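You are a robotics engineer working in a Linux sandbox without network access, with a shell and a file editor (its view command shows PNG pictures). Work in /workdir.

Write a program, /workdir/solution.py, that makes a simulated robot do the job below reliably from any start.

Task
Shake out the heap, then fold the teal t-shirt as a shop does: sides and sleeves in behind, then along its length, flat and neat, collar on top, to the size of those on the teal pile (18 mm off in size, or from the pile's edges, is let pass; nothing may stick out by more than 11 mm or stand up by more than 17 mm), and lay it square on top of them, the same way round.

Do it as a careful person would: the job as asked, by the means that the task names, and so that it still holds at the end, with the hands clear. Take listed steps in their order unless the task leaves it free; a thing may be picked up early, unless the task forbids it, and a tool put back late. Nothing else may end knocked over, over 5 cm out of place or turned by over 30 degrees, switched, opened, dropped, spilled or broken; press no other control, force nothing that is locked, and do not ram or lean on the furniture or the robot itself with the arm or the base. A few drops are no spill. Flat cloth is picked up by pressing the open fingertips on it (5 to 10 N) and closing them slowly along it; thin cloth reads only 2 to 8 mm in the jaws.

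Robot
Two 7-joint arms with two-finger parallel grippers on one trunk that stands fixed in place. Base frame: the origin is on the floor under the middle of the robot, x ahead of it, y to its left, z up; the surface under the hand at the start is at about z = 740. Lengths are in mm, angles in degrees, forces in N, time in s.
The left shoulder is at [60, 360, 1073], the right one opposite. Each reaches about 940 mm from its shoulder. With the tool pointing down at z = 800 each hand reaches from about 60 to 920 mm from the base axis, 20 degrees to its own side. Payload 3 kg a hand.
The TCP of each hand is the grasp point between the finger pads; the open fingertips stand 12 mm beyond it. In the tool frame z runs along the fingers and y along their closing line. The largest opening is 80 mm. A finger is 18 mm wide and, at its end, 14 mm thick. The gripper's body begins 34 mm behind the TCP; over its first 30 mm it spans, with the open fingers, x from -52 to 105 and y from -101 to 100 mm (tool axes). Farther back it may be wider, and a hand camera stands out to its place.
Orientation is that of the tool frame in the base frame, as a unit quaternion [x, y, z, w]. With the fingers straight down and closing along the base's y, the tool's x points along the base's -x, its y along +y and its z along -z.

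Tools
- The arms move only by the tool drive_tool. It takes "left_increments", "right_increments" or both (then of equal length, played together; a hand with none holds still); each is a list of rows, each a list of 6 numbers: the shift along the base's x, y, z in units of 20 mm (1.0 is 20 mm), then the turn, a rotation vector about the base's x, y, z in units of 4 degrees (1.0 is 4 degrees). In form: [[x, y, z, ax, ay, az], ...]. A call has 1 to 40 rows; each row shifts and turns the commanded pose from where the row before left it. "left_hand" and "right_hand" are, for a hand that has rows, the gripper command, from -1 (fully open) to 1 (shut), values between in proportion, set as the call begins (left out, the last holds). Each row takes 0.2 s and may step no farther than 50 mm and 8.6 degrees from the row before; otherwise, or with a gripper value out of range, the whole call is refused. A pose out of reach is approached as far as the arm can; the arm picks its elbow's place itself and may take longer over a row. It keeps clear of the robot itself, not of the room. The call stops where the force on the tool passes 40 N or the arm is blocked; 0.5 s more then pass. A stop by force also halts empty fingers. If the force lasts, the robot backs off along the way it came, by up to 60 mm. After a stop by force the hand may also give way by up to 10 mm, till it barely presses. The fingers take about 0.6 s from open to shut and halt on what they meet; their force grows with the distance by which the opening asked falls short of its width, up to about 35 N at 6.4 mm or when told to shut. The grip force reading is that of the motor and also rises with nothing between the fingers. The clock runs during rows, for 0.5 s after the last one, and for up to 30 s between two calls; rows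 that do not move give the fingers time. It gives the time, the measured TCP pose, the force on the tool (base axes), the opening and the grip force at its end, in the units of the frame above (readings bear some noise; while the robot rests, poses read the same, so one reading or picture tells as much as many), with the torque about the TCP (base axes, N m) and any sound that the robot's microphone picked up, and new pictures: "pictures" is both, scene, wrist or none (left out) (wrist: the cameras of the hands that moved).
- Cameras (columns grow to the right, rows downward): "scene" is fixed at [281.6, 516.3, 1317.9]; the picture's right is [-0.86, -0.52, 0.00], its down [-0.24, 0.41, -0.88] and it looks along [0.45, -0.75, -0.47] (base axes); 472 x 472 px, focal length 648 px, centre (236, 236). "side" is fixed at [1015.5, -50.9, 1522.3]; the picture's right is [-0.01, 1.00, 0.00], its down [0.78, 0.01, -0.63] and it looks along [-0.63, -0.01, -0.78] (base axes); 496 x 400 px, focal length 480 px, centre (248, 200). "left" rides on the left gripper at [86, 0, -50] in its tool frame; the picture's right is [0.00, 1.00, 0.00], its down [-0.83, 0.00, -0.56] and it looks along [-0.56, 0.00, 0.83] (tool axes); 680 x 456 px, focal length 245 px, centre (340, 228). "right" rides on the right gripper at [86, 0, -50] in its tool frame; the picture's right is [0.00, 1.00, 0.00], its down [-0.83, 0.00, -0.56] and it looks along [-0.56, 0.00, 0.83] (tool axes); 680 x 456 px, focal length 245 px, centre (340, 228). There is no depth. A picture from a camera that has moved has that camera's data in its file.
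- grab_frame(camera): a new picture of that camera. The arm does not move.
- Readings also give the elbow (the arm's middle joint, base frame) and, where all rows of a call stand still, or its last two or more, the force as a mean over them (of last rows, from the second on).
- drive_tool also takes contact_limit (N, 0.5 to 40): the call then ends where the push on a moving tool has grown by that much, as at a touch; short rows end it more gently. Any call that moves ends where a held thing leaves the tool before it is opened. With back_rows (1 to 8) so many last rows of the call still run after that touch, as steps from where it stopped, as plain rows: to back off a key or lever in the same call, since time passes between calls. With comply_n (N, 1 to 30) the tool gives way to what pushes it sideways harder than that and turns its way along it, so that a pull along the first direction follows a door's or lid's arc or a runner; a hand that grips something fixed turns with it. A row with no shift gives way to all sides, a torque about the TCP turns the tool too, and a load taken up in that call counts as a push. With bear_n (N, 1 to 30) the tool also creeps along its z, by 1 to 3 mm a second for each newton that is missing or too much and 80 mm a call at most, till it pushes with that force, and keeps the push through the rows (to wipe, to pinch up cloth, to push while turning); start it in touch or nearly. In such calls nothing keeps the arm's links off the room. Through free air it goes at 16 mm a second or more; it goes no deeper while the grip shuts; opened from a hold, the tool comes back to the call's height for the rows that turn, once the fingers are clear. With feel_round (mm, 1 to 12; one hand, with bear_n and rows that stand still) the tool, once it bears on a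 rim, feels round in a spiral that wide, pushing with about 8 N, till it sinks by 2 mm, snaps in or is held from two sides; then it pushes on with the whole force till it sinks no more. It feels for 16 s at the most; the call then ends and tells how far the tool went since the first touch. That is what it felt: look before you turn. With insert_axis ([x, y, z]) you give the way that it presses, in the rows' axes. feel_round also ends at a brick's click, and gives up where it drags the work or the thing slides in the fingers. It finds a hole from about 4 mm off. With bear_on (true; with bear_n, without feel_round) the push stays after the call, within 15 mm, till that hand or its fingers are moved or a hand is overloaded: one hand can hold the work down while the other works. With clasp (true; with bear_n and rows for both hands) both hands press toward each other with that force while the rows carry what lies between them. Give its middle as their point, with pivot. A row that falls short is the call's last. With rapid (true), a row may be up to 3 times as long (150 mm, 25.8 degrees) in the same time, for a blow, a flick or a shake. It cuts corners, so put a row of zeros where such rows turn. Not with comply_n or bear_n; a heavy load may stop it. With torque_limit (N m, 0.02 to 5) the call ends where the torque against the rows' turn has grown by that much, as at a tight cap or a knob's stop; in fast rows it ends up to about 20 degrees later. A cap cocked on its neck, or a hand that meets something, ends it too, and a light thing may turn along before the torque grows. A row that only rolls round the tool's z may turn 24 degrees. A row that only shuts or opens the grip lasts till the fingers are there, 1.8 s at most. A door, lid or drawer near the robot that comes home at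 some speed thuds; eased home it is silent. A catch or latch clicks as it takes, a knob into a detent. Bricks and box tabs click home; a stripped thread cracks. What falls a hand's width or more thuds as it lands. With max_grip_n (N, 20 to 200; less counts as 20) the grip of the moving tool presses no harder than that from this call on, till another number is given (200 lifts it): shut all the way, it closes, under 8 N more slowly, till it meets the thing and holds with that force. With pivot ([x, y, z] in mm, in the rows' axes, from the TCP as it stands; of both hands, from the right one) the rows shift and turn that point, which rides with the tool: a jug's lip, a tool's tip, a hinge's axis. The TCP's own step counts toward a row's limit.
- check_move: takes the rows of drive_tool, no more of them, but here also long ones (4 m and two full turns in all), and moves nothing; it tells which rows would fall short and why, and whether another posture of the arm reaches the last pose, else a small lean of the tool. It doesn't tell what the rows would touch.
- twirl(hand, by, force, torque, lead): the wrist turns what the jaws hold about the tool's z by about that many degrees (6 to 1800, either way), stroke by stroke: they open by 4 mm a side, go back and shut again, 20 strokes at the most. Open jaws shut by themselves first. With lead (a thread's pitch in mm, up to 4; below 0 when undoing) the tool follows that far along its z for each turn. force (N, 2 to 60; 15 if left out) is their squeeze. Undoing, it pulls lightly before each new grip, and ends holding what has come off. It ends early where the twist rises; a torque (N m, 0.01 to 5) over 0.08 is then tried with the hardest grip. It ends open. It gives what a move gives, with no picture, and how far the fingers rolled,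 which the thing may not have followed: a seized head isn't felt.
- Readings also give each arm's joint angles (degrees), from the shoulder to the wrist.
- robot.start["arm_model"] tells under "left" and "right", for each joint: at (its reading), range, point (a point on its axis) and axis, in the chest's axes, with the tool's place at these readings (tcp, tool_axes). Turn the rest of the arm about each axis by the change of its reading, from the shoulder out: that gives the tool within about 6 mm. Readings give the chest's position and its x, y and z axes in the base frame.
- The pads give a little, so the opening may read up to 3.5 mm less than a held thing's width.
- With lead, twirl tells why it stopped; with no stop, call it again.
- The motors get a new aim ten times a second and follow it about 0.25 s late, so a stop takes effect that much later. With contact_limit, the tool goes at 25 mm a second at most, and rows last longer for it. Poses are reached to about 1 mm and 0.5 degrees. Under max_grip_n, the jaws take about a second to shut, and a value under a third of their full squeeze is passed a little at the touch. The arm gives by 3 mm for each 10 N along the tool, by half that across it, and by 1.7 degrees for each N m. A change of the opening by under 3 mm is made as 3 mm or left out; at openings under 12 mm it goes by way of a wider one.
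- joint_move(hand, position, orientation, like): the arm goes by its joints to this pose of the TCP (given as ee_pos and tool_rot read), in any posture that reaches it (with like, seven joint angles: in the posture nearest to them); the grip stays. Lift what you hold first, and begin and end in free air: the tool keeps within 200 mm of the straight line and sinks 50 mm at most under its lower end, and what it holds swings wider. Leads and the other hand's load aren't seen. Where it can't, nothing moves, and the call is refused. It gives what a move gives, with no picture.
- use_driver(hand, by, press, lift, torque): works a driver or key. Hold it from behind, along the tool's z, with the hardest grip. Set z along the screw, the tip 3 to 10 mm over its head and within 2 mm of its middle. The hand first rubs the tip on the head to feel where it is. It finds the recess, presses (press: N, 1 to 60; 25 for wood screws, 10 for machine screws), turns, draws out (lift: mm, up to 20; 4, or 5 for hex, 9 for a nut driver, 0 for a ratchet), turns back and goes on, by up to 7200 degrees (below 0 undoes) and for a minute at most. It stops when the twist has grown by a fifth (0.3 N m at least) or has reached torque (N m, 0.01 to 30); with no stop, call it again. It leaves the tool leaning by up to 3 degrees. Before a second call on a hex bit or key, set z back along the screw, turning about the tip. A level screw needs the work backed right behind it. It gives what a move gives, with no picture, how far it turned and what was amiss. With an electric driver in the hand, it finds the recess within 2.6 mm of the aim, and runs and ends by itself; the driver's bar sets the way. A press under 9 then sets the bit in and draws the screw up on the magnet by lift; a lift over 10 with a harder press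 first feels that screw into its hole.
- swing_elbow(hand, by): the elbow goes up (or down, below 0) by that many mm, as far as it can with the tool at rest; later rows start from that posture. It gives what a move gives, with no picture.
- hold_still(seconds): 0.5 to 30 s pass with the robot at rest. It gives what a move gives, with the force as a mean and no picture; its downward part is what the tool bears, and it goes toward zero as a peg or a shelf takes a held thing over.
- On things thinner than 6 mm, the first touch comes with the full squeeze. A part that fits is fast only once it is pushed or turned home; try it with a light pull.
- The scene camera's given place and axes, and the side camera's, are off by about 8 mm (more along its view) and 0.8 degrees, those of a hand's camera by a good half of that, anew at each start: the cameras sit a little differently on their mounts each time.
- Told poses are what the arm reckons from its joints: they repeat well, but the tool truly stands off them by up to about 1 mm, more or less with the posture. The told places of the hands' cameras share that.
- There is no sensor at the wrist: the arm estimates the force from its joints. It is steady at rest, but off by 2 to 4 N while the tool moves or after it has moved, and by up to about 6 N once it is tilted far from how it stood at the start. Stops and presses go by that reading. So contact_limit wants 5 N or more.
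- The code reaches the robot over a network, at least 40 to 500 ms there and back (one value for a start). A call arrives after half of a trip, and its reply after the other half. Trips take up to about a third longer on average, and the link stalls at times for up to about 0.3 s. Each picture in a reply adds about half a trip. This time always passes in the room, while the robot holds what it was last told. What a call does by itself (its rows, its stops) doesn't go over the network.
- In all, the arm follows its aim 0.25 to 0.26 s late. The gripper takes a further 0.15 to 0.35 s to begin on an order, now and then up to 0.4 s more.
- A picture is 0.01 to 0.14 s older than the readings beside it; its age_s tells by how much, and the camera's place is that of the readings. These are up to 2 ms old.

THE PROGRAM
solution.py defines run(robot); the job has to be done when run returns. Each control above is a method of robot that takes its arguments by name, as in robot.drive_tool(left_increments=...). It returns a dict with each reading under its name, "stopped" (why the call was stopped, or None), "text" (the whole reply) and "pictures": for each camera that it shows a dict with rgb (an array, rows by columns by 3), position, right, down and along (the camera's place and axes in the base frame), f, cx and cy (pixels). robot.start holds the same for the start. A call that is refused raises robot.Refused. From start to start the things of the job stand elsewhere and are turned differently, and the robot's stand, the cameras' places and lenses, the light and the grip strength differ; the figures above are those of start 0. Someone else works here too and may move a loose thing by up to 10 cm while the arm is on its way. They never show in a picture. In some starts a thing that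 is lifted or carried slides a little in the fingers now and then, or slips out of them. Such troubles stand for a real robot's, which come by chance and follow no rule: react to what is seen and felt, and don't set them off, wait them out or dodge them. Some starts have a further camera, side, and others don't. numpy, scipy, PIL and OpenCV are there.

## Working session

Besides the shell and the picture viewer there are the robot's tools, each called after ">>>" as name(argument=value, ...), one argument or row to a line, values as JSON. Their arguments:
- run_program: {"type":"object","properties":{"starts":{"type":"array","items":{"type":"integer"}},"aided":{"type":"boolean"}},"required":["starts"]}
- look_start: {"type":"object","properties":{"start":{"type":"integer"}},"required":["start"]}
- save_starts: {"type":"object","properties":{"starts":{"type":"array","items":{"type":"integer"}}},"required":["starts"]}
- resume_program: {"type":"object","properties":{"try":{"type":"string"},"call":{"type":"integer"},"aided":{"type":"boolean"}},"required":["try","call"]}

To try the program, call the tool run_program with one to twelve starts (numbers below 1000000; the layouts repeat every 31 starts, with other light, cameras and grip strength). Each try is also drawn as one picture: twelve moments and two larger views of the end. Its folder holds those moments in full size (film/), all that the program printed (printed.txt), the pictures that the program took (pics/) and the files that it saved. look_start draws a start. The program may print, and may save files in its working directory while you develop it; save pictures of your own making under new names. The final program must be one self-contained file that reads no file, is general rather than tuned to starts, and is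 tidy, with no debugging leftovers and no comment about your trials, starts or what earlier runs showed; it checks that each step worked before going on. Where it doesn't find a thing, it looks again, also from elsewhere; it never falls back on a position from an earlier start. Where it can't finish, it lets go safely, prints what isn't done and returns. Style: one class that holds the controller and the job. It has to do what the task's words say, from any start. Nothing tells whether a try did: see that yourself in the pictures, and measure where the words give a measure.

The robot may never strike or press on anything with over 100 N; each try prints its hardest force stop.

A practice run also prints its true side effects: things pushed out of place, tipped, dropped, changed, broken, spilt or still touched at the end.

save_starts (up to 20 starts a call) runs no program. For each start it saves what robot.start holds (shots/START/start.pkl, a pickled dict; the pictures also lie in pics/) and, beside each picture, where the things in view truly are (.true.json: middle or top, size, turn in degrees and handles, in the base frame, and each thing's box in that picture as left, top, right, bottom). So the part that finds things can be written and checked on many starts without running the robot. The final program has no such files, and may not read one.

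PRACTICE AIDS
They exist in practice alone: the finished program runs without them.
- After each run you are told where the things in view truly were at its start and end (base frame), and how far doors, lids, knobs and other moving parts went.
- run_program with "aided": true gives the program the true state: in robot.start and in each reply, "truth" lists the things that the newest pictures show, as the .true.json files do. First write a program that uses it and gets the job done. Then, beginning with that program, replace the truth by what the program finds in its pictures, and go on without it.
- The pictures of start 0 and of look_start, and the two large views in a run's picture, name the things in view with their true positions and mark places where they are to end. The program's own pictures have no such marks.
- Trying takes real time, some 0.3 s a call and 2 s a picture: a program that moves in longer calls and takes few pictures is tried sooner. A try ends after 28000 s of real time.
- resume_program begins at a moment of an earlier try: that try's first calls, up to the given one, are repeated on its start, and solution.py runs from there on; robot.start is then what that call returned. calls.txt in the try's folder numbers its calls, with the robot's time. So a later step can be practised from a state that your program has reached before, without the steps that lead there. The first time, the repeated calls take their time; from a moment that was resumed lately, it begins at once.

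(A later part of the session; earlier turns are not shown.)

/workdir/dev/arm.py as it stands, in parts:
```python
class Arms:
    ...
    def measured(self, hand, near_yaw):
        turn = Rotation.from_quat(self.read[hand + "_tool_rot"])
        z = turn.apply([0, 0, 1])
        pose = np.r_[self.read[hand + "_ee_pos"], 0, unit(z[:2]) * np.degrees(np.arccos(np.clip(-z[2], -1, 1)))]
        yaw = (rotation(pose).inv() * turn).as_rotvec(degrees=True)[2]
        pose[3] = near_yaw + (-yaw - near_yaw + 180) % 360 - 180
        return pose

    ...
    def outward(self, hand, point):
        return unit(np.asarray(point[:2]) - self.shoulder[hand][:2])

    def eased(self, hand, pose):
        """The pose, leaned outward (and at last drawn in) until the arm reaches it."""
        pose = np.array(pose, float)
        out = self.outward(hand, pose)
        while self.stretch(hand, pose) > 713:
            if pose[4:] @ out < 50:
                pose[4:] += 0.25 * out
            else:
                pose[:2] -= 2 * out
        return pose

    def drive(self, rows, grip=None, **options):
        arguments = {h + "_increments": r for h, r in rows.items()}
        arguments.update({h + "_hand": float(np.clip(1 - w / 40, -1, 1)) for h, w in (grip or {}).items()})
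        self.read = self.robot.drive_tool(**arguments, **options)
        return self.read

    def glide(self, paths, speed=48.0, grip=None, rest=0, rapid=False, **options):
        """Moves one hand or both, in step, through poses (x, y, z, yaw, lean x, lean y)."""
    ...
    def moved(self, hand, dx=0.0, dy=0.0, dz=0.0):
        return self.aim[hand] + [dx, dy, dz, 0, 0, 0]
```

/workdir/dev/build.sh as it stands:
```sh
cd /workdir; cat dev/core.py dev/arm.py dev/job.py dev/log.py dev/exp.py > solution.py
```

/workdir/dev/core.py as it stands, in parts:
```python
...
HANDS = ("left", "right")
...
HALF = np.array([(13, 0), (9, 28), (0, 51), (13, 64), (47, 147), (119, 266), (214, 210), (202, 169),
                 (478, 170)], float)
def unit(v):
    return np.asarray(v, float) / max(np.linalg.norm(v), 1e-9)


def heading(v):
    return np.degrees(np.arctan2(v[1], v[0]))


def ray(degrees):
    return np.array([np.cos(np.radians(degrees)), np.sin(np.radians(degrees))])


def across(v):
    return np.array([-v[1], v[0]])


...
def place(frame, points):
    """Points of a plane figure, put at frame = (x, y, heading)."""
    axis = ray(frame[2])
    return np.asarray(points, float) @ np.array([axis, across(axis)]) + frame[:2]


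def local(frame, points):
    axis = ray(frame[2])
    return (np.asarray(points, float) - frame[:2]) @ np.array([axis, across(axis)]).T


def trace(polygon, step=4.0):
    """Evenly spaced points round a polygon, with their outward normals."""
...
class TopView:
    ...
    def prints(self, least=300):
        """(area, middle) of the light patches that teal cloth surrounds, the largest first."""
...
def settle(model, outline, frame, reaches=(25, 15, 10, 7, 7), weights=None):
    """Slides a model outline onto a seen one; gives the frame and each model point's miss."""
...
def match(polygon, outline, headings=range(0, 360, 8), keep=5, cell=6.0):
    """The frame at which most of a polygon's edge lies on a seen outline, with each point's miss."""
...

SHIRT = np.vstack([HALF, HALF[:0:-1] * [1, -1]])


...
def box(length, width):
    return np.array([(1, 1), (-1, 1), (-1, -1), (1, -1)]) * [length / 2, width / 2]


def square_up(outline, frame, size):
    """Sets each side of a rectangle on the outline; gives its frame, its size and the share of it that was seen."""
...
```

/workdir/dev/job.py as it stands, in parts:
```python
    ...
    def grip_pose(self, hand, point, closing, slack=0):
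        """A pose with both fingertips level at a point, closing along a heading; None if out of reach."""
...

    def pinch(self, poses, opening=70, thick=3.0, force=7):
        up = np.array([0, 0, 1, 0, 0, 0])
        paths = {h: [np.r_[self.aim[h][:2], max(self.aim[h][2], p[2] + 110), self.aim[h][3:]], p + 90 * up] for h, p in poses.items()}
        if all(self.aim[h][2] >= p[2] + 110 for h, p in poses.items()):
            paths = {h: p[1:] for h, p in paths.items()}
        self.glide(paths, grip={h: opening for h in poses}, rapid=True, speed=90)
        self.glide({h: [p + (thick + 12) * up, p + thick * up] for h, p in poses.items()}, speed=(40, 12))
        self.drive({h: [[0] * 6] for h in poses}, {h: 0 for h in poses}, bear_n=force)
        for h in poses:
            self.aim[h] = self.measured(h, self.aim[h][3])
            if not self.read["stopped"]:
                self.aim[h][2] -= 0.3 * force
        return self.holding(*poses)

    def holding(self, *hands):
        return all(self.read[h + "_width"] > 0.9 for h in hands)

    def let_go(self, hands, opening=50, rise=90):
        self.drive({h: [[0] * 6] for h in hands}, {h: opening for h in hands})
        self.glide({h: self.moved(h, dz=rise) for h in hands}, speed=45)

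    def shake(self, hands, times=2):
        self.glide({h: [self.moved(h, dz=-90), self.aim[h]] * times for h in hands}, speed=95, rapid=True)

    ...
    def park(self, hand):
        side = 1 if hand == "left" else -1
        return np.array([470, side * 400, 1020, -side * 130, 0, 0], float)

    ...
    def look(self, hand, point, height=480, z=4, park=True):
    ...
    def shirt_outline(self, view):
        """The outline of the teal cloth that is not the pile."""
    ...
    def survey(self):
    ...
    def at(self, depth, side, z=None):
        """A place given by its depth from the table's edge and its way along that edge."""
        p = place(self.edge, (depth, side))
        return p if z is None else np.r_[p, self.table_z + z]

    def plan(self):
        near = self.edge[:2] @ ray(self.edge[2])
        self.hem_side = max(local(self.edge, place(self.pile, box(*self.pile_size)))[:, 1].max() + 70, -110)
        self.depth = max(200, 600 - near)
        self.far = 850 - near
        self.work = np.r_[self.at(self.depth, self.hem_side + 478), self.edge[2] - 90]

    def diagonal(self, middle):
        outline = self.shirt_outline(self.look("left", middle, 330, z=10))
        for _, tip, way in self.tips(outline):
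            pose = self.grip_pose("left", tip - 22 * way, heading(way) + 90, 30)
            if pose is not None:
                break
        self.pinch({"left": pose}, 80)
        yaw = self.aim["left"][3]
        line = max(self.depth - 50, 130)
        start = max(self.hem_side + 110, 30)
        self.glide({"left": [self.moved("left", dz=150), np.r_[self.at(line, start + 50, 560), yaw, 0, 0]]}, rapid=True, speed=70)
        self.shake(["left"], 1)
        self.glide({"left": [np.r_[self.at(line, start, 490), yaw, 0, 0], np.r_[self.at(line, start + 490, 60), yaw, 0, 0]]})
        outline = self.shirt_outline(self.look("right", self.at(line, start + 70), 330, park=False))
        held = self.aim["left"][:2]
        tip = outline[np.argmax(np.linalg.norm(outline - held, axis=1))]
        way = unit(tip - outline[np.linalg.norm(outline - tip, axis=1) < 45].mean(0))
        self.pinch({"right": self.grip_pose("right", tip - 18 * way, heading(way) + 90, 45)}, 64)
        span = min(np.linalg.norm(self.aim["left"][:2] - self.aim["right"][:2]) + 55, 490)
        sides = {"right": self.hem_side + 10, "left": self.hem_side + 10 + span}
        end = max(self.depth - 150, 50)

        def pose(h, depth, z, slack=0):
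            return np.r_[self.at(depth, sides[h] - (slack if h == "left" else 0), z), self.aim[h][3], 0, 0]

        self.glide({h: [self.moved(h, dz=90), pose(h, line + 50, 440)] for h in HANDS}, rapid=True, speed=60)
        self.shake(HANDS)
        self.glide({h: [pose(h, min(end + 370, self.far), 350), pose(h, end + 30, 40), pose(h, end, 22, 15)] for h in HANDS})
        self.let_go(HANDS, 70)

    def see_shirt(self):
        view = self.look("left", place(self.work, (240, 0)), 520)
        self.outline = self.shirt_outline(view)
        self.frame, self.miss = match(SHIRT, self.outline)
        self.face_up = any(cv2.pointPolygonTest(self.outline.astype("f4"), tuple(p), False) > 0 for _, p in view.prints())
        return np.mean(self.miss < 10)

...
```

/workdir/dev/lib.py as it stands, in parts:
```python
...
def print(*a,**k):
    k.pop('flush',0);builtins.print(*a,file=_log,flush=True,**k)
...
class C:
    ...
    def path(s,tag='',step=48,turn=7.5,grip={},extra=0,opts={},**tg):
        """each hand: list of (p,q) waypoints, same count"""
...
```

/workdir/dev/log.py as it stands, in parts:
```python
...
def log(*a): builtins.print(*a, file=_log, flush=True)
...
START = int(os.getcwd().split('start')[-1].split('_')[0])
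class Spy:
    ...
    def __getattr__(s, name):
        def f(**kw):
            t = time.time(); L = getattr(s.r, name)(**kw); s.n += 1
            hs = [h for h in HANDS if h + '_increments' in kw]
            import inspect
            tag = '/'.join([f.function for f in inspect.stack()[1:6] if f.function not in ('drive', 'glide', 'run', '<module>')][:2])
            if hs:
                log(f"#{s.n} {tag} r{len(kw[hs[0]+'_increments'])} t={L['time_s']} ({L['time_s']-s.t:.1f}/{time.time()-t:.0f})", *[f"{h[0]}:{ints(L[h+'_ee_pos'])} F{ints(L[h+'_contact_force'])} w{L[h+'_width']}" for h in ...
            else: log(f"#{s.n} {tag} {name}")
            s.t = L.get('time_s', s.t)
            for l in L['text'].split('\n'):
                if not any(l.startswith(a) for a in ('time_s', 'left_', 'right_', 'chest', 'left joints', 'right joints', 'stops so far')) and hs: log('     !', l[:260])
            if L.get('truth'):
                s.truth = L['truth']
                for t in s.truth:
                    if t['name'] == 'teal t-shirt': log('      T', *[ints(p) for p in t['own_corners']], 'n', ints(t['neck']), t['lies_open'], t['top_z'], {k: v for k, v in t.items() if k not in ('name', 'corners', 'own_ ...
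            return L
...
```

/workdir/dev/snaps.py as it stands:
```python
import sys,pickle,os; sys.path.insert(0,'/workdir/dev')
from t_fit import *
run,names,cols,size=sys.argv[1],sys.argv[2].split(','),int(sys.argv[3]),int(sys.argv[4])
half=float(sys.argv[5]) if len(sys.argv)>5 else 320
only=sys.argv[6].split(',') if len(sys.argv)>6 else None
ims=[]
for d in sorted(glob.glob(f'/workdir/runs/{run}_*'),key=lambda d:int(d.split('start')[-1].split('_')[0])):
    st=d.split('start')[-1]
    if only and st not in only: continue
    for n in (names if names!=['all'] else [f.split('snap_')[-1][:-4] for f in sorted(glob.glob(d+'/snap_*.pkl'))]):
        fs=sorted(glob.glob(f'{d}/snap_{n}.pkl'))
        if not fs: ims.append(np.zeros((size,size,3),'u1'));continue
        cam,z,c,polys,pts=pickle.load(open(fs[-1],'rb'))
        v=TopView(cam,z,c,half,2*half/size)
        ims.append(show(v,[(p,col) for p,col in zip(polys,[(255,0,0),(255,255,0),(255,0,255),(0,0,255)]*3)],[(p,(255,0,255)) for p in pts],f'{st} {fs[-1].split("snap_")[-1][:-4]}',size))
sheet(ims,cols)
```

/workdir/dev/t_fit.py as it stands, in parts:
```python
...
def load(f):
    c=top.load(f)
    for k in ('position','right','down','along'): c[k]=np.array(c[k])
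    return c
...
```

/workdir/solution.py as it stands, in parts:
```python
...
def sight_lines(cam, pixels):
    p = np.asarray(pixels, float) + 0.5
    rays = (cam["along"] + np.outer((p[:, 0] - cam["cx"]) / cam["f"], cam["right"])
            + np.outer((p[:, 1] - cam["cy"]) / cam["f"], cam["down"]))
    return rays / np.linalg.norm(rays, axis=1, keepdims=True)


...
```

```bash
cd /workdir; cp dev/job.py dev/job_008.py; python3 - <<'E'
import re
s=open('dev/arm.py').read()
s=s.replace('''        out = self.outward(hand, pose)
        while self.stretch''','''        out = self.outward(hand, pose)
        side = 1 if hand == "right" else -1
        pose[3] = heading(out) + side * np.clip(side * (pose[3] - heading(out)), -108, 198)
        while self.stretch''')
open('dev/arm.py','w').write(s)
s=open('dev/core.py').read()
s=s.replace('''SHIRT = np.vstack([HALF, HALF[:0:-1] * [1, -1]])
''','''def pattern(near=None, far=None):
    """The shirt's outline, with a side folded in at that distance from the middle."""
    halves = [HALF if c is None else np.vstack([HALF[:4], (np.interp(c, HALF[3:5, 1], HALF[3:5, 0]), c), (HALF[-1, 0], c)])
              for c in (far, near)]
    return np.vstack([halves[0], halves[1][:0:-1] * [1, -1]])


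SHIRT = pattern()
''')
open('dev/core.py','w').write(s)
s=open('dev/job.py').read()
a=s.index('    def pinch('); b=s.index('    def holding')
s=s[:a]+'''    def pinch(self, poses, opening=70, thick=3.0, force=7):
        up = np.array([0, 0, 1, 0, 0, 0])
        paths = {h: [np.r_[self.aim[h][:2], max(self.aim[h][2], p[2] + 110), self.aim[h][3:]], p + 90 * up, p + (thick + 25) * up] for h, p in poses.items()}
        if all(self.aim[h][2] >= p[2] + 110 for h, p in poses.items()):
            paths = {h: p[1:] for h, p in paths.items()}
        self.glide(paths, grip={h: opening for h in poses}, rapid=True, speed=[90, 90, 35][-len(paths[next(iter(poses))]):], rest=1)
        for h in poses:
            self.aim[h] = self.measured(h, self.aim[h][3])
        self.glide({h: p + thick * up for h, p in poses.items()}, speed=13)
        self.drive({h: [[0] * 6] for h in poses}, {h: 0 for h in poses}, bear_n=force)
        if self.read["stopped"]:
            self.drive({h: [[0] * 6] for h in poses}, {h: 0 for h in poses})
            force = 0
        for h in poses:
            self.aim[h] = self.measured(h, self.aim[h][3]) - 0.3 * force * up
        return self.holding(*poses)

'''+s[b:]
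a=s.index('    def plan('); b=s.index('    def diagonal')
s=s[:a]+'''    def plan(self):
        self.near = self.edge[:2] @ ray(self.edge[2])
        self.hem_side = max(local(self.edge, place(self.pile, box(*self.pile_size)))[:, 1].max() + 70, -110)
        self.depth = max(200, 600 - self.near)
        self.far = 850 - self.near
        self.work = np.r_[self.at(np.clip(285, 560 - self.near, 675 - self.near), self.hem_side + 478), self.edge[2] - 90]

'''+s[b:]
a=s.index('    def see_shirt(')
s=s[:a]+'''    def see_shirt(self, shape=SHIRT, point=None, height=520):
        view = self.look("left", place(self.work, (240, 0)) if point is None else point, height)
        self.outline = self.shirt_outline(view)
        self.shape = shape
        self.frame, self.miss = match(shape, self.outline)
        self.face_up = any(cv2.pointPolygonTest(self.outline.astype("f4"), tuple(p), False) > 0 for _, p in view.prints())
        return np.mean(self.miss < 10)

    def spot(self, point, within=130):
        """Where a point of the pattern lies, going by the part of the outline round it; also the heading there."""
        model = trace(self.shape)
        weights = np.exp(-(np.linalg.norm(model[0] - point, axis=1) / within) ** 2) + 0.004
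        frame = settle(model, self.outline, self.frame, (30, 20, 12, 8, 8), weights)[0]
        return place(frame, point), frame[2]

    def spread(self, s):
        held = {"left": np.array([138, s * 238]), "right": np.array([444, s * 157])}
        poses = {h: self.grip_pose(h, self.spot(held[h])[0], self.frame[2] - (s * 30 if h == "left" else 0), 90) for h in HANDS}
        self.pinch(poses, 50)
        turn = (self.work[2] - self.frame[2] + 180) % 360 - 180
        yaws = {h: self.aim[h][3] + turn for h in HANDS}

        def hanging(h, v, free):
            return np.r_[place(self.work, (held[h][0], v)), self.table_z + 266 + free + abs(held[h][1]), yaws[h], 0, 0]

        self.glide({h: [self.moved(h, dz=100), hanging(h, -150, 25)] for h in HANDS}, rapid=True, speed=60)
        self.shake(HANDS)
        self.glide({h: [hanging(h, -266 - self.LEAD, 10), np.r_[place(self.work, held[h] - [0, 6]), self.table_z + 20, yaws[h], 0, 0]] for h in HANDS}, speed=(48, 45))
        self.let_go(HANDS, 50)

    # ---- folding ----

    LEAD = 30
    OPEN = 48
    LEAN = 20
    TENSION = 8

    def lay(self, ends, way, height, run, base, lean, lift_run=None, shake=False):
        """Lifts the pinched line over a place back from its ends' places, and lays it down toward them."""
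        def pose(h, back, z, tilt):
            return np.r_[ends[h][:2] - back * way, base + z, ends[h][2], -tilt * way]

        first = {h: self.moved(h, dz=25) for h in ends}
        self.glide({h: [first[h], pose(h, run, height, 0)] for h in ends}, speed=(25, 40), rest=2)
        self.glide({h: [pose(h, run * 0.5 + 7, height * 0.5 + 11, lean), pose(h, 14, 22, lean)] for h in ends}, speed=(32, 26))

    def fold_side(self, points, axis, way, drag):
        poses = {h: self.grip_pose(h, points[h], heading(way), 20) for h in HANDS}
        self.pinch(poses, self.OPEN)
        ends = {h: np.r_[points[h] + drag * way + axis * self.TENSION * (0.5 if h == "right" else -0.5), poses[h][3]] for h in HANDS}
        self.lay(ends, way, 190, 180 + drag, self.table_z, self.LEAN)
        self.let_go(HANDS, 34, 70)

    def fold_near(self, crease):
        points = {"left": self.spot((46, -crease))[0], "right": self.spot((464, -crease))[0]}
        axis = unit(points["right"] - points["left"])
        depth = local(self.edge, list(points.values()))[:, 0].min()
        self.fold_side(points, axis, -across(axis), np.clip(depth - max(40, 420 - self.near), 25, 120))

    def side_line(self, v, first=60, last=450):
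        """The frame of the straight line through a folded side."""
        p = local(self.frame, trace(self.outline, 3.0)[0])
        p = p[(abs(p[:, 1] - v) < 45) & (p[:, 0] > first) & (p[:, 0] < last)]
        slope, offset = np.polyfit(p[:, 0], p[:, 1], 1)
        return np.r_[place(self.frame, (0, offset)), self.frame[2] + np.degrees(np.arctan(slope))]

    def fold_far(self, crease, width):
        line = self.side_line(-crease)
        points = {h: place(line, (local(line, self.spot((u, crease))[0])[0], width)) for h, u in (("left", 46), ("right", 464))}
        axis = ray(line[2])
        self.fold_side(points, axis, across(axis), 0)

    def fold_length(self, crease):
        near, far = self.side_line(-crease), self.side_line(crease)
        frame = (near + far) / 2
        p = local(frame, self.outline)
        u = (p[:, 0].min() + np.median(p[(p[:, 0] > p[:, 0].max() - 30) & (abs(p[:, 1]) < 80), 0])) / 2 + 2
        v = p[abs(p[:, 0] - u) < 20, 1]
        points = {"left": place(frame, (u, v.max() - 14)), "right": place(frame, (u, v.min() + 14))}
        way = ray(frame[2])
        poses = {h: self.grip_pose(h, points[h], frame[2], 10) for h in HANDS}
        poses["right"][3] -= 180 * round(poses["right"][3] / 180)
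        poses["left"][3] -= 180 * round(poses["left"][3] / 180 + 1)
        self.pinch(poses, self.OPEN + 8, thick=8)
        shift = local(self.edge, place(frame, (u, 0)))[1] - self.hem_side - 110
        ends = {h: np.r_[points[h] + shift * way + across(way) * (2 if h == "left" else -2), poses[h][3]] for h in HANDS}
        self.lay(ends, way, 262, 262, self.table_z + 6, self.LEAN)
        self.let_go(HANDS, 40, 80)
        return np.r_[place(frame, (u + shift - 117, 0)), frame[2] + 180]

    def see_packet(self, guess):
        view = self.look("left", guess[:2], 400, z=12)
        self.outline = self.shirt_outline(view)
        self.packet, self.packet_size, share = square_up(self.outline, guess, (230, 205))
        return share

    def transfer(self):
        way = -ray(self.packet[2])
        point = place(self.packet, (-self.packet_size[0] / 2 + self.INSET, 0))
        pose = self.grip_pose("right", point, self.packet[2], 0)
        self.pinch({"right": pose}, self.OPEN + 8, thick=14)
        turn = (self.pile[2] - self.packet[2] + 180) % 360 - 180
        self.glide({"right": [self.moved("right", dz=25), np.r_[point - 150 * way, self.table_z + 290, pose[3], 0, 0]],
                    "left": [self.park("left")] * 2}, speed=(45, 45))
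        end = place(self.pile, (-self.packet_size[0] / 2 + self.INSET - 5, 0))
        self.lay({"right": np.r_[end, pose[3] + turn]}, -ray(self.pile[2]), 255, 250, self.pile_z + 8, self.LEAN)
        self.let_go(["right"], 40, 80)

    INSET = 14
'''
open('dev/job.py','w').write(s)
E
cat > dev/exp.py <<'E'
def snap(a, name, polys=(), pts=()):
    v = a.view
    pickle.dump((v.cam, v.z, v.origin + 520, list(polys), list(pts)), open(f'snap_{name}.pkl', 'wb'))
def run(robot):
    a = Arms(Spy(robot)); k = START // 31
    a.LEAN = (20, 0, 20)[k % 3]; a.OPEN = (48, 48, 34)[k % 3]
    m = a.survey(); a.plan(); log('pile', a.pile, a.pile_size, 'edge', a.edge, 'work', a.work)
    a.diagonal(m)
    q = a.see_shirt(point=a.at(a.depth, a.hem_side + 240)); log('fit', q, a.frame, a.face_up); snap(a, '1', [place(a.frame, SHIRT)])
    if q < 0.3: return
    a.spread(1)
    q = a.see_shirt(); log('fit', q, a.frame, a.face_up); snap(a, '2', [place(a.frame, SHIRT)], [a.spot((46, -102))[0], a.spot((464, -102))[0]])
    if q < 0.45: return
    c = 102
    a.fold_near(c)
    mid = (a.aim['left'][:2] + a.aim['right'][:2]) / 2 + 110 * ray(a.edge[2])
    q = a.see_shirt(pattern(c), mid, 470); log('fit', q, a.frame); snap(a, '3', [place(a.frame, a.shape)])
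    a.fold_far(c, 2 * c)
    q = a.see_shirt(pattern(c, c), mid, 450); log('fit', q, a.frame); snap(a, '4', [place(a.frame, a.shape)])
    g = a.fold_length(c)
    q = a.see_packet(g); log('packet', q, a.packet, a.packet_size); snap(a, '5', [place(a.packet, box(*a.packet_size))])
    a.transfer()
    a.look('right', a.pile[:2], 380, z=50); snap(a, '6', [place(a.pile, box(*a.pile_size))])
E
sed -i "s/if t\['name'\] == 'teal t-shirt': log(/if t['name'] == 'teal t-shirt' and kw.get('pictures'): log('      C', *[ints(p) for p in t['corners']], [int(np.linalg.norm(np.subtract(t['corners'][i][:2], t['corners'][i+1][:2]))) for i in (0, 1)]); log(/" dev/log.py
cat > dev/dry.py <<'E'
"""Dry run: replays pictures of an earlier run with a fake robot, to catch plain errors."""
E
sh dev/build.sh; python3 -c "
import ast;ast.parse(open('solution.py').read())"; python3 -m pyflakes solution.py 2>/dev/null | head
```

```text
(no output)
```

```bash
cd /workdir; cat > dev/dry.py <<'E'
"""Dry run with a fake robot and scripted cloth, to catch plain errors."""
import sys,os,pickle,inspect,numpy as np,cv2
from scipy.spatial.transform import Rotation as R
sys.path.insert(0,'/workdir')
n=int(sys.argv[1]) if len(sys.argv)>1 else 0
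os.makedirs(f'/tmp/dry_start{n}',exist_ok=True); os.chdir(f'/tmp/dry_start{n}'); open('log.txt','w')
import solution as S
class Fake:
    class Refused(Exception): pass
    def __init__(s):
        s.start=pickle.load(open('/workdir/shots/0/start.pkl','rb')); s.r=dict(s.start); s.t=0
        s.w={h:80 for h in S.HANDS}
        rng=np.random.default_rng(0)
        s.base=np.clip(np.array([205,160,105])*(1+0.5*cv2.GaussianBlur(rng.normal(size=(1600,1600)),(0,0),3)[...,None]),0,255).astype('u1')
        s.base[:,:450]=(120,120,125)
        s.set('heap')
    def set(s,k,frame=(660,390,-88)):
        im=s.base.copy(); px=lambda p:np.round(np.asarray(p)+[0,800]).astype('i4')
        f=np.array(frame,float); pile=np.array([664,-259,5.])
        def draw(f,poly,pr):
            cv2.fillPoly(im,[px(S.place(f,poly))],(60,130,135))
            if pr is not None: cv2.circle(im,tuple(int(a) for a in px(S.place(f,pr))),50,(225,220,215),-1)
        draw(pile,S.box(220,198),(-38,0))
        if k=='heap': draw(np.array([666,30,0.]),[(-90,-60),(60,-90),(100,40),(0,80),(-60,140)],None)
        if k=='line': draw(np.array([600,40,90.]),[(0,0),(100,-50),(450,0),(100,60)],None)
        if k=='diag': draw(np.array([780,350,218.]),np.vstack([S.HALF,[(202,-169),(47,-147),(0,-51)]]),(164,0))
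        if k=='flat': draw(f,S.SHIRT,(164,0))
        if k=='one': draw(f-[60,0,0],S.pattern(102),(164,0))
        if k=='two': draw(f-[60,0,0],S.pattern(102,102),(164,0))
        if k=='packet': draw(np.array([600,140,92.]),S.box(230,205),(-40,0))
        if k=='done': draw(pile,S.box(230,205),(-40,0))
        s.im=im
    def pic(s,h):
        Rm=R.from_quat(s.r[h+'_tool_rot']); c=dict(position=np.array(s.r[h+'_ee_pos'])+Rm.apply([86,0,-50]),right=Rm.apply([0,1,0]),down=Rm.apply(S.unit([-.83,0,-.56])),along=Rm.apply(S.unit([-.56,0,.83])),f=245,cx=340,cy=228,age_s=0.05)
        u,v=np.meshgrid(np.arange(680),np.arange(456)); d=S.sight_lines(c,np.c_[u.ravel(),v.ravel()])
        p=c['position']+d*((750-c['position'][2])/np.minimum(d[:,2],-1e-3))[:,None]
        c['rgb']=cv2.remap(s.im,p[:,0].reshape(456,680).astype('f4'),(p[:,1]+800).reshape(456,680).astype('f4'),1); return c
    def drive_tool(s,**k):
        r=s.r=dict(s.r); names=[f.function for f in inspect.stack()]; pics={}; rows=0
        lens={len(k[h+'_increments']) for h in S.HANDS if h+'_increments' in k}; assert len(lens)==1 and 1<=max(lens)<=40,lens
        for h in S.HANDS:
            if h+'_increments' not in k: assert h+'_hand' not in k,'grip without rows'; continue
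            for row in k[h+'_increments']:
                m=3 if k.get('rapid') else 1
                assert np.linalg.norm(row[:3])*20<=50*m and np.linalg.norm(row[3:])*4<=8.6*m,row
                r[h+'_ee_pos']=list(np.array(r[h+'_ee_pos'])+20*np.array(row[:3])); r[h+'_tool_rot']=list((R.from_rotvec(4*np.array(row[3:]),degrees=True)*R.from_quat(r[h+'_tool_rot'])).as_quat())
                if r[h+'_ee_pos'][2]<749: print('LOW',names[2:6],r[h+'_ee_pos'])
            if h+'_hand' in k: r[h+'_width']=max(40*(1-k[h+'_hand']),3.0)
        s.t+=0.2*max(lens)+0.8
        for fn,st in (('diagonal','diag'),('spread','flat'),('fold_near','one'),('fold_far','two'),('fold_length','packet'),('transfer','done')):
            if 'let_go' in names and fn in names: s.set(st)
        if 'shake' in names and 'diagonal' in names and 'right_increments' not in k: s.set('line')
        if k.get('pictures'): pics={h:s.pic(h) for h in S.HANDS if h+'_increments' in k}
        r.update(pictures=pics,stopped=None,text='',time_s=round(s.t,1)); return r
    def grab_frame(s,camera): return dict(s.r,pictures={camera:s.pic(camera)})
    def hold_still(s,seconds): return dict(s.r,pictures={})
S.run(Fake())
E
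time python3 dev/dry.py 0; cut -c1-130 /tmp/dry_start0/log.txt | tail -52
```

```text
#39 pinch/fold_side r8 t=75.4 (2.4/0) l:[703, 350, 782] F[0, 0, 0] w48.0 r:[718, -72, 782] F[0, 0, 0] w48.0
     ! 
#40 pinch/fold_side r3 t=76.8 (1.4/0) l:[703, 350, 755] F[0, 0, 0] w48.0 r:[718, -72, 755] F[0, 0, 0] w48.0
     ! 
#41 pinch/fold_side r1 t=77.8 (1.0/0) l:[703, 350, 755] F[0, 0, 0] w3.0 r:[718, -72, 755] F[0, 0, 0] w3.0
     ! 
#42 lay/fold_side r9 t=80.4 (2.6/0) l:[523, 347, 932] F[0, 0, 0] w3.0 r:[539, -83, 932] F[0, 0, 0] w3.0
     ! 
#43 lay/fold_side r9 t=83.0 (2.6/0) l:[689, 353, 764] F[0, 0, 0] w3.0 r:[705, -77, 764] F[0, 0, 0] w3.0
     ! 
#44 let_go/fold_side r1 t=84.0 (1.0/0) l:[689, 353, 764] F[0, 0, 0] w34.0 r:[705, -77, 764] F[0, 0, 0] w34.0
     ! 
#45 let_go/fold_side r2 t=85.2 (1.2/0) l:[689, 353, 834] F[0, 0, 0] w34.0 r:[705, -77, 834] F[0, 0, 0] w34.0
     ! 
#46 look/see_shirt r6 t=87.2 (2.0/0) l:[549, 129, 1104] F[0, 0, 0] w80.0 r:[470, -400, 1022] F[0, 0, 0] w80.0
     ! 
fit 1.0 [600.14078239 390.27741919 272.04715183]
#47 pinch/fold_length r10 t=90.0 (2.8/0) l:[698, 152, 787] F[0, 0, 0] w56.0 r:[520, 146, 787] F[0, 0, 0] w56.0
     ! 
#48 pinch/fold_length r3 t=91.4 (1.4/0) l:[698, 152, 760] F[0, 0, 0] w56.0 r:[520, 146, 760] F[0, 0, 0] w56.0
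     ! 
#49 pinch/fold_length r1 t=92.4 (1.0/0) l:[698, 152, 760] F[0, 0, 0] w3.0 r:[520, 146, 760] F[0, 0, 0] w3.0
     ! 
#50 lay/fold_length r10 t=95.2 (2.8/0) l:[695, 290, 1010] F[0, 0, 0] w3.0 r:[513, 284, 1010] F[0, 0, 0] w3.0
     ! 
#51 lay/fold_length r13 t=98.6 (3.4/0) l:[704, 42, 770] F[0, 0, 0] w3.0 r:[522, 36, 770] F[0, 0, 0] w3.0
     ! 
#52 let_go/fold_length r1 t=99.6 (1.0/0) l:[704, 42, 770] F[0, 0, 0] w40.0 r:[522, 36, 770] F[0, 0, 0] w40.0
     ! 
#53 let_go/fold_length r2 t=100.8 (1.2/0) l:[704, 42, 850] F[0, 0, 0] w40.0 r:[522, 36, 850] F[0, 0, 0] w40.0
     ! 
#54 look/see_packet r7 t=103.0 (2.2/0) l:[534, 142, 1054] F[0, 0, 0] w80.0 r:[470, -400, 1022] F[0, 0, 0] w80.0
     ! 
packet 1.0 [599.83095121 140.02206461 452.0689085 ] [226.98245222 201.67011783]
#55 pinch/transfer r9 t=105.6 (2.6/0) r:[603, 41, 793] F[0, 0, 0] w56.0
     ! 
#56 pinch/transfer r3 t=107.0 (1.4/0) r:[603, 41, 766] F[0, 0, 0] w56.0
     ! 
#57 pinch/transfer r1 t=108.0 (1.0/0) r:[603, 41, 766] F[0, 0, 0] w3.0
     ! 
#58 transfer r15 t=111.8 (3.8/0) l:[470, 400, 1022] F[0, 0, 0] w80.0 r:[598, 190, 1032] F[0, 0, 0] w3.0
     ! 
#59 lay/transfer r16 t=115.8 (4.0/0) r:[807, -245, 1043] F[0, 0, 0] w3.0
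     ! 
#60 lay/transfer r13 t=119.2 (3.4/0) r:[572, -266, 810] F[0, 0, 0] w3.0
     ! 
#61 let_go/transfer r1 t=120.2 (1.0/0) r:[572, -266, 810] F[0, 0, 0] w40.0
     ! 
#62 let_go/transfer r2 t=121.4 (1.2/0) r:[572, -266, 890] F[0, 0, 0] w40.0
     ! 
#63 look r5 t=123.2 (1.8/0) l:[470, 400, 1022] F[0, 0, 0] w80.0 r:[587, -258, 1034] F[0, 0, 0] w80.0
     ! 
real	0m2.911s
user	0m3.510s
sys	0m0.286s
```

>>> run_program(
  starts=[1,32,63,4,35,66,0,31,62,8,39,70],
  aided=true,
)

```text
start 1: the program ran to its end; ended at 153 s after 64 calls; force stops 1, the hardest at 40 N; side effects: none; picture: runs/009_start1/film.png
truly, at the start (base frame, mm): teal t-shirt middle [431.0, -31.0, 770.0], its own corners (two of the hem, then the upper outer ends) [[354.0, -8.0, 742.0], [419.0, -59.0, 745.0], [416.0, -116.0, 741.0], [379.0, 60.0, 741.0]], the middle of its top edge [529.0, -60.0, 749.0], 18% lying open; folded teal t-shirt middle [476.0, -321.0, 771.0], turned -90.0 degrees; folded teal t-shirt middle [485.0, -317.0, 750.0], turned -92.0 degrees
truly, at the end (base frame, mm): teal t-shirt middle [555.0, 112.0, 750.0], its own corners (two of the hem, then the upper outer ends) [[507.0, -130.0, 745.0], [668.0, -94.0, 760.0], [512.0, 223.0, 761.0], [586.0, 251.0, 741.0]], the middle of its top edge [522.0, 321.0, 742.0], 50% lying open; folded teal t-shirt middle [476.0, -321.0, 771.0], turned -90.0 degrees; folded teal t-shirt middle [485.0, -317.0, 750.0], turned -92.0 degrees

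start 32: the program ran to its end; ended at 82 s after 30 calls; force stops 0; side effects: none; picture: runs/009_start32/film.png
truly, at the start (base frame, mm): teal t-shirt middle [431.0, -31.0, 770.0], its own corners (two of the hem, then the upper outer ends) [[354.0, -8.0, 742.0], [419.0, -59.0, 745.0], [416.0, -116.0, 741.0], [379.0, 60.0, 741.0]], the middle of its top edge [529.0, -59.0, 749.0], 18% lying open; folded teal t-shirt middle [476.0, -321.0, 771.0], turned -90.0 degrees; folded teal t-shirt middle [485.0, -317.0, 750.0], turned -92.0 degrees
truly, at the end (base frame, mm): teal t-shirt middle [571.0, 92.0, 745.0], its own corners (two of the hem, then the upper outer ends) [[403.0, -120.0, 746.0], [697.0, -69.0, 742.0], [807.0, 241.0, 741.0], [317.0, 112.0, 745.0]], the middle of its top edge [540.0, 280.0, 742.0], 82% lying open; folded teal t-shirt middle [476.0, -321.0, 771.0], turned -90.0 degrees; folded teal t-shirt middle [485.0, -317.0, 750.0], turned -92.0 degrees

start 63: the program ran to its end; ended at 75 s after 30 calls; force stops 0; side effects: none; picture: runs/009_start63/film.png
truly, at the start (base frame, mm): teal t-shirt middle [431.0, -31.0, 770.0], its own corners (two of the hem, then the upper outer ends) [[354.0, -8.0, 742.0], [419.0, -59.0, 745.0], [416.0, -116.0, 741.0], [379.0, 60.0, 741.0]], the middle of its top edge [529.0, -60.0, 749.0], 18% lying open; folded teal t-shirt middle [476.0, -321.0, 771.0], turned -90.0 degrees; folded teal t-shirt middle [485.0, -317.0, 750.0], turned -92.0 degrees
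truly, at the end (base frame, mm): teal t-shirt middle [574.0, 90.0, 746.0], its own corners (two of the hem, then the upper outer ends) [[418.0, -134.0, 742.0], [700.0, -91.0, 742.0], [813.0, 236.0, 741.0], [333.0, 86.0, 747.0]], the middle of its top edge [539.0, 269.0, 742.0], 79% lying open; folded teal t-shirt middle [476.0, -321.0, 771.0], turned -90.0 degrees; folded teal t-shirt middle [485.0, -317.0, 750.0], turned -92.0 degrees

start 4: the program ran to its end; ended at 152 s after 64 calls; force stops 2, the hardest at 44 N; side effects: none; picture: runs/009_start4/film.png
truly, at the start (base frame, mm): teal t-shirt middle [600.0, 162.0, 770.0], its own corners (two of the hem, then the upper outer ends) [[521.0, 149.0, 742.0], [601.0, 131.0, 745.0], [623.0, 79.0, 741.0], [513.0, 221.0, 741.0]], the middle of its top edge [700.0, 179.0, 749.0], 18% lying open; folded teal t-shirt middle [524.0, -158.0, 771.0], turned -89.0 degrees; folded teal t-shirt middle [532.0, -153.0, 750.0], turned -91.0 degrees
truly, at the end (base frame, mm): teal t-shirt middle [560.0, 225.0, 750.0], its own corners (two of the hem, then the upper outer ends) [[526.0, -36.0, 742.0], [683.0, -6.0, 742.0], [533.0, 355.0, 750.0], [586.0, 369.0, 747.0]], the middle of its top edge [508.0, 433.0, 742.0], 50% lying open; folded teal t-shirt middle [524.0, -158.0, 771.0], turned -89.0 degrees; folded teal t-shirt middle [532.0, -153.0, 750.0], turned -91.0 degrees

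start 35: the program ran to its end; ended at 156 s after 63 calls; force stops 1, the hardest at 46 N; side effects: none; picture: runs/009_start35/film.png
truly, at the start (base frame, mm): teal t-shirt middle [600.0, 162.0, 770.0], its own corners (two of the hem, then the upper outer ends) [[521.0, 149.0, 742.0], [601.0, 131.0, 745.0], [623.0, 79.0, 741.0], [513.0, 221.0, 741.0]], the middle of its top edge [700.0, 179.0, 749.0], 18% lying open; folded teal t-shirt middle [524.0, -158.0, 771.0], turned -89.0 degrees; folded teal t-shirt middle [532.0, -153.0, 750.0], turned -91.0 degrees
truly, at the end (base frame, mm): teal t-shirt middle [557.0, 238.0, 749.0], its own corners (two of the hem, then the upper outer ends) [[512.0, -15.0, 743.0], [687.0, -7.0, 744.0], [517.0, 348.0, 746.0], [578.0, 375.0, 741.0]], the middle of its top edge [519.0, 450.0, 742.0], 51% lying open; folded teal t-shirt middle [524.0, -158.0, 771.0], turned -89.0 degrees; folded teal t-shirt middle [532.0, -153.0, 750.0], turned -91.0 degrees

start 66: the program ran to its end; ended at 151 s after 64 calls; force stops 2, the hardest at 40 N; side effects: none; picture: runs/009_start66/film.png
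truly, at the start (base frame, mm): teal t-shirt middle [600.0, 162.0, 770.0], its own corners (two of the hem, then the upper outer ends) [[521.0, 150.0, 742.0], [601.0, 131.0, 745.0], [623.0, 79.0, 741.0], [513.0, 221.0, 741.0]], the middle of its top edge [700.0, 180.0, 749.0], 18% lying open; folded teal t-shirt middle [524.0, -157.0, 771.0], turned -89.0 degrees; folded teal t-shirt middle [532.0, -153.0, 750.0], turned -91.0 degrees
truly, at the end (base frame, mm): teal t-shirt middle [581.0, 229.0, 750.0], its own corners (two of the hem, then the upper outer ends) [[549.0, -24.0, 743.0], [713.0, 2.0, 747.0], [532.0, 346.0, 753.0], [570.0, 331.0, 741.0]], the middle of its top edge [522.0, 439.0, 742.0], 50% lying open; folded teal t-shirt middle [524.0, -157.0, 771.0], turned -89.0 degrees; folded teal t-shirt middle [532.0, -153.0, 750.0], turned -91.0 degrees

start 0: the program ran to its end; ended at 155 s after 63 calls; force stops 0; side effects: none; picture: runs/009_start0/film.png
truly, at the start (base frame, mm): teal t-shirt middle [666.0, 7.0, 770.0], its own corners (two of the hem, then the upper outer ends) [[593.0, 38.0, 742.0], [651.0, -20.0, 745.0], [642.0, -76.0, 741.0], [625.0, 103.0, 741.0]], the middle of its top edge [761.0, -32.0, 749.0], 18% lying open; folded teal t-shirt middle [652.0, -269.0, 771.0], turned -82.0 degrees; folded teal t-shirt middle [664.0, -259.0, 750.0], turned -85.0 degrees
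truly, at the end (base frame, mm): teal t-shirt middle [618.0, 144.0, 748.0], its own corners (two of the hem, then the upper outer ends) [[601.0, -113.0, 742.0], [725.0, -98.0, 743.0], [577.0, 263.0, 745.0], [651.0, 279.0, 748.0]], the middle of its top edge [591.0, 359.0, 742.0], 53% lying open; folded teal t-shirt middle [652.0, -269.0, 771.0], turned -82.0 degrees; folded teal t-shirt middle [664.0, -259.0, 750.0], turned -85.0 degrees

start 31: the program ran to its end; ended at 72 s after 30 calls; force stops 0; side effects: none; picture: runs/009_start31/film.png
truly, at the start (base frame, mm): teal t-shirt middle [666.0, 7.0, 770.0], its own corners (two of the hem, then the upper outer ends) [[593.0, 39.0, 742.0], [651.0, -20.0, 745.0], [642.0, -76.0, 741.0], [625.0, 103.0, 741.0]], the middle of its top edge [761.0, -32.0, 749.0], 18% lying open; folded teal t-shirt middle [653.0, -269.0, 771.0], turned -82.0 degrees; folded teal t-shirt middle [664.0, -259.0, 750.0], turned -85.0 degrees
truly, at the end (base frame, mm): teal t-shirt middle [696.0, 120.0, 746.0], its own corners (two of the hem, then the upper outer ends) [[581.0, -95.0, 742.0], [858.0, -46.0, 742.0], [933.0, 259.0, 742.0], [433.0, 142.0, 746.0]], the middle of its top edge [663.0, 305.0, 742.0], 78% lying open; folded teal t-shirt middle [653.0, -269.0, 771.0], turned -82.0 degrees; folded teal t-shirt middle [664.0, -259.0, 750.0], turned -85.0 degrees

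start 62: the program ran to its end; ended at 74 s after 30 calls; force stops 0; side effects: none; picture: runs/009_start62/film.png
truly, at the start (base frame, mm): teal t-shirt middle [666.0, 7.0, 770.0], its own corners (two of the hem, then the upper outer ends) [[593.0, 39.0, 742.0], [651.0, -20.0, 745.0], [642.0, -76.0, 741.0], [625.0, 103.0, 741.0]], the middle of its top edge [761.0, -32.0, 749.0], 18% lying open; folded teal t-shirt middle [653.0, -269.0, 771.0], turned -82.0 degrees; folded teal t-shirt middle [664.0, -259.0, 750.0], turned -85.0 degrees
truly, at the end (base frame, mm): teal t-shirt middle [697.0, 110.0, 748.0], its own corners (two of the hem, then the upper outer ends) [[596.0, -107.0, 742.0], [844.0, -49.0, 747.0], [935.0, 257.0, 742.0], [433.0, 124.0, 740.0]], the middle of its top edge [659.0, 290.0, 742.0], 75% lying open; folded teal t-shirt middle [653.0, -269.0, 771.0], turned -82.0 degrees; folded teal t-shirt middle [664.0, -259.0, 750.0], turned -85.0 degrees

start 8: the program ran to its end; ended at 155 s after 63 calls; force stops 0; side effects: none; picture: runs/009_start8/film.png
truly, at the start (base frame, mm): teal t-shirt middle [498.0, -17.0, 770.0], its own corners (two of the hem, then the upper outer ends) [[428.0, 25.0, 742.0], [479.0, -41.0, 745.0], [462.0, -95.0, 741.0], [469.0, 84.0, 741.0]], the middle of its top edge [586.0, -68.0, 749.0], 18% lying open; folded teal t-shirt middle [545.0, -282.0, 771.0], turned -83.0 degrees; folded teal t-shirt middle [557.0, -272.0, 750.0], turned -86.0 degrees
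truly, at the end (base frame, mm): teal t-shirt middle [555.0, 121.0, 748.0], its own corners (two of the hem, then the upper outer ends) [[545.0, -134.0, 742.0], [673.0, -117.0, 742.0], [521.0, 233.0, 745.0], [563.0, 240.0, 747.0]], the middle of its top edge [520.0, 335.0, 742.0], 53% lying open; folded teal t-shirt middle [545.0, -282.0, 771.0], turned -83.0 degrees; folded teal t-shirt middle [557.0, -272.0, 750.0], turned -86.0 degrees

start 39: the program ran to its end; ended at 169 s after 63 calls; force stops 0; side effects: none; picture: runs/009_start39/film.png
truly, at the start (base frame, mm): teal t-shirt middle [498.0, -16.0, 770.0], its own corners (two of the hem, then the upper outer ends) [[428.0, 25.0, 742.0], [479.0, -41.0, 745.0], [462.0, -95.0, 741.0], [469.0, 85.0, 741.0]], the middle of its top edge [586.0, -67.0, 749.0], 18% lying open; folded teal t-shirt middle [545.0, -282.0, 771.0], turned -83.0 degrees; folded teal t-shirt middle [557.0, -272.0, 750.0], turned -86.0 degrees
truly, at the end (base frame, mm): teal t-shirt middle [542.0, 121.0, 750.0], its own corners (two of the hem, then the upper outer ends) [[483.0, -132.0, 742.0], [642.0, -90.0, 744.0], [530.0, 276.0, 752.0], [593.0, 256.0, 741.0]], the middle of its top edge [498.0, 320.0, 742.0], 48% lying open; folded teal t-shirt middle [545.0, -282.0, 771.0], turned -83.0 degrees; folded teal t-shirt middle [557.0, -272.0, 750.0], turned -86.0 degrees

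start 70: the program ran to its end; ended at 84 s after 30 calls; force stops 0; side effects: none; picture: runs/009_start70/film.png
truly, at the start (base frame, mm): teal t-shirt middle [498.0, -16.0, 770.0], its own corners (two of the hem, then the upper outer ends) [[428.0, 25.0, 742.0], [479.0, -41.0, 745.0], [462.0, -95.0, 741.0], [469.0, 85.0, 741.0]], the middle of its top edge [586.0, -67.0, 749.0], 18% lying open; folded teal t-shirt middle [545.0, -282.0, 771.0], turned -83.0 degrees; folded teal t-shirt middle [557.0, -272.0, 750.0], turned -86.0 degrees
truly, at the end (base frame, mm): teal t-shirt middle [598.0, 117.0, 746.0], its own corners (two of the hem, then the upper outer ends) [[462.0, -115.0, 742.0], [735.0, -88.0, 742.0], [825.0, 242.0, 741.0], [337.0, 146.0, 746.0]], the middle of its top edge [566.0, 306.0, 742.0], 82% lying open; folded teal t-shirt middle [545.0, -282.0, 771.0], turned -83.0 degrees; folded teal t-shirt middle [557.0, -272.0, 750.0], turned -86.0 degrees
```

```bash
cd /workdir; python3 dev/snaps.py 009 2,3,4,5 4 340 300 1,4,35,66,0,8; cp /tmp/m.png /tmp/m1.png; python3 dev/snaps.py 009 2 5 280 300 32,63,31,62,70;  grep -v "^      [TC]" runs/009_start4/log.txt | cut -c1-170 | tail -42
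```

```text
fit 0.45657015590200445 [640.54930095 483.95442012 272.56936915] True
#32 pinch/fold_side r9 t=77.4 (3.7/6) l:[533, 372, 777] F[0, 1, 1] w47.8 r:[563, 16, 777] F[0, 1, 0] w48.1
#33 pinch/fold_side r2 t=78.6 (1.2/6) l:[533, 372, 755] F[0, 1, 1] w47.8 r:[564, 18, 756] F[-1, 0, 0] w48.1
#34 pinch/fold_side r1 t=81.5 (2.9/28) l:[534, 372, 755] F[1, 1, 7] w3.9 r:[564, 20, 755] F[-1, -1, 7] w3.7
#35 lay/fold_side r9 t=84.0 (2.5/24) l:[712, 392, 929] F[0, 1, 0] w3.9 r:[743, 29, 928] F[1, 0, -2] w3.7
#36 lay/fold_side r13 t=87.4 (3.4/30) l:[437, 368, 761] F[1, 0, 1] w3.9 r:[468, 5, 761] F[1, -2, 1] w3.7
#37 let_go/fold_side r1 t=88.8 (1.4/11) l:[437, 368, 762] F[2, 0, 1] w33.8 r:[470, 5, 762] F[3, -2, 3] w32.9
#38 let_go/fold_side r2 t=89.9 (1.1/4) l:[436, 369, 831] F[0, 0, 0] w33.8 r:[468, 5, 830] F[0, 1, -3] w33.8
#39 look/see_shirt r6 t=93.7 (3.8/5) l:[486, 186, 1121] F[0, 0, 0] w80.0 r:[470, -402, 1018] F[0, 0, -1] w80.0
fit 0.5102564102564102 [524.64570649 468.64595285 274.75540892]
#40 pinch/fold_side r9 t=96.6 (2.9/3) l:[641, 416, 779] F[-1, 1, 0] w48.1 r:[689, 16, 779] F[2, 0, -1] w48.1
#41 pinch/fold_side r2 t=98.5 (1.9/9) l:[642, 415, 755] F[0, 1, 2] w48.1 r:[690, 15, 756] F[-1, -2, 3] w48.1
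#42 pinch/fold_side r1 t=101.9 (3.4/27) l:[643, 415, 755] F[0, 0, 7] w3.9 r:[690, 16, 756] F[0, 0, 7] w3.9
#43 lay/fold_side r9 t=105.2 (3.3/30) l:[461, 398, 929] F[1, 0, -1] w3.9 r:[511, -9, 928] F[-1, 2, 0] w3.9
#44 lay/fold_side r9 t=107.9 (2.7/26) l:[626, 418, 761] F[-2, 1, -2] w3.9 r:[677, 10, 760] F[1, -2, 1] w3.7
#45 let_go/fold_side r1 t=109.3 (1.4/12) l:[626, 418, 763] F[-2, 0, 3] w33.4 r:[678, 11, 762] F[0, -2, 6] w33.6
#46 let_go/fold_side r2 t=110.6 (1.3/9) l:[626, 418, 832] F[-1, 2, -1] w33.8 r:[676, 11, 830] F[0, -3, -1] w33.8
#47 look/see_shirt r6 t=113.0 (2.4/4) l:[486, 186, 1102] F[2, 2, 0] w80.0 r:[470, -400, 1019] F[-1, 0, -1] w80.0
fit 0.6978851963746223 [525.27156314 451.67260375 278.13673319]
#48 pinch/fold_length r11 t=117.5 (4.5/5) l:[643, 223, 841] F[-1, 1, 0] w55.9 r:[510, 137, 861] F[2, -1, -1] w55.9
     ! right hand out of reach, approached as far as the arm can: row 8 (row 8: the arm would meet the other arm; short by 74.0 mm and 14.0 degrees)
#49 pinch/fold_length r10 t=118.8 (1.3/2) l:[644, 224, 825] F[0, 1, 1] w55.9 r:[510, 144, 851] F[1, -1, -1] w55.9
     ! right hand out of reach, approached as far as the arm can: row 2 (row 2: the arm would meet the other arm; short by 12.0 mm and 1.0 degrees)
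#50 pinch/fold_length r1 t=120.5 (1.7/2) l:[644, 223, 823] F[-1, 1, 1] w0.0 r:[510, 144, 848] F[1, 0, -1] w0.0
#51 lay/fold_length r10 t=122.5 (2.0/2) l:[638, 273, 894] F[0, 0, 0] w0.0 r:[506, 196, 904] F[0, 0, -1] w0.0
     ! right hand out of reach, approached as far as the arm can: row 3 (row 3: the arm would meet the other arm; short by 17.0 mm and 1.0 degrees)
#52 lay/fold_length r10 t=123.6 (1.1/1) l:[639, 272, 894] F[0, 0, -1] w0.0 r:[506, 216, 899] F[1, 0, 0] w0.0
     ! left hand out of reach, approached as far as the arm can: row 1 (row 1: the arm would meet the other arm; short by 2.0 mm and 5.0 degrees)
#53 let_go/fold_length r1 t=124.9 (1.3/1) l:[639, 272, 894] F[0, 0, 0] w40.0 r:[506, 215, 899] F[1, 0, 0] w40.0
#54 let_go/fold_length r2 t=126.1 (1.2/1) l:[640, 272, 973] F[-1, 2, -2] w40.0 r:[507, 215, 978] F[2, 0, -2] w40.0
#55 look/see_packet r8 t=128.8 (2.7/3) l:[489, 238, 1052] F[1, 1, 1] w80.0 r:[470, -400, 1020] F[2, -1, -1] w80.0
packet 0.3635265700483092 [567.25385449 239.49970304 456.77412752] [230.         170.99549185]
#56 pinch/transfer r10 t=132.6 (3.8/4) r:[579, 139, 791] F[1, 0, 0] w55.9
#57 pinch/transfer r2 t=133.8 (1.2/4) r:[580, 139, 766] F[0, 0, -2] w55.9
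#58 pinch/transfer r1 t=135.7 (1.9/12) r:[579, 139, 763] F[-1, -1, -1] w0.0
#59 transfer r15 t=139.6 (3.9/7) l:[473, 406, 1031] F[0, 0, 0] w80.0 r:[573, 255, 979] F[2, -2, -2] w0.0
     ! stopped in row 15 (left hand): the force on the tool passed its limit at 44 N (the readings are from after the stop) (hand on the other arm); the commanded pose is
#60 lay/transfer r15 t=143.3 (3.7/3) r:[666, -157, 1040] F[-1, -1, -2] w0.0
#61 lay/transfer r13 t=146.7 (3.4/3) r:[429, -154, 808] F[0, 0, -2] w0.0
#62 let_go/transfer r1 t=148.2 (1.5/1) r:[429, -155, 808] F[0, -1, -2] w40.0
#63 let_go/transfer r2 t=149.4 (1.2/1) r:[429, -155, 888] F[-1, 0, -3] w40.0
#64 look r5 t=151.2 (1.8/2) l:[470, 401, 1021] F[0, 1, 0] w80.0 r:[445, -156, 1032] F[0, 0, 0] w80.0
```

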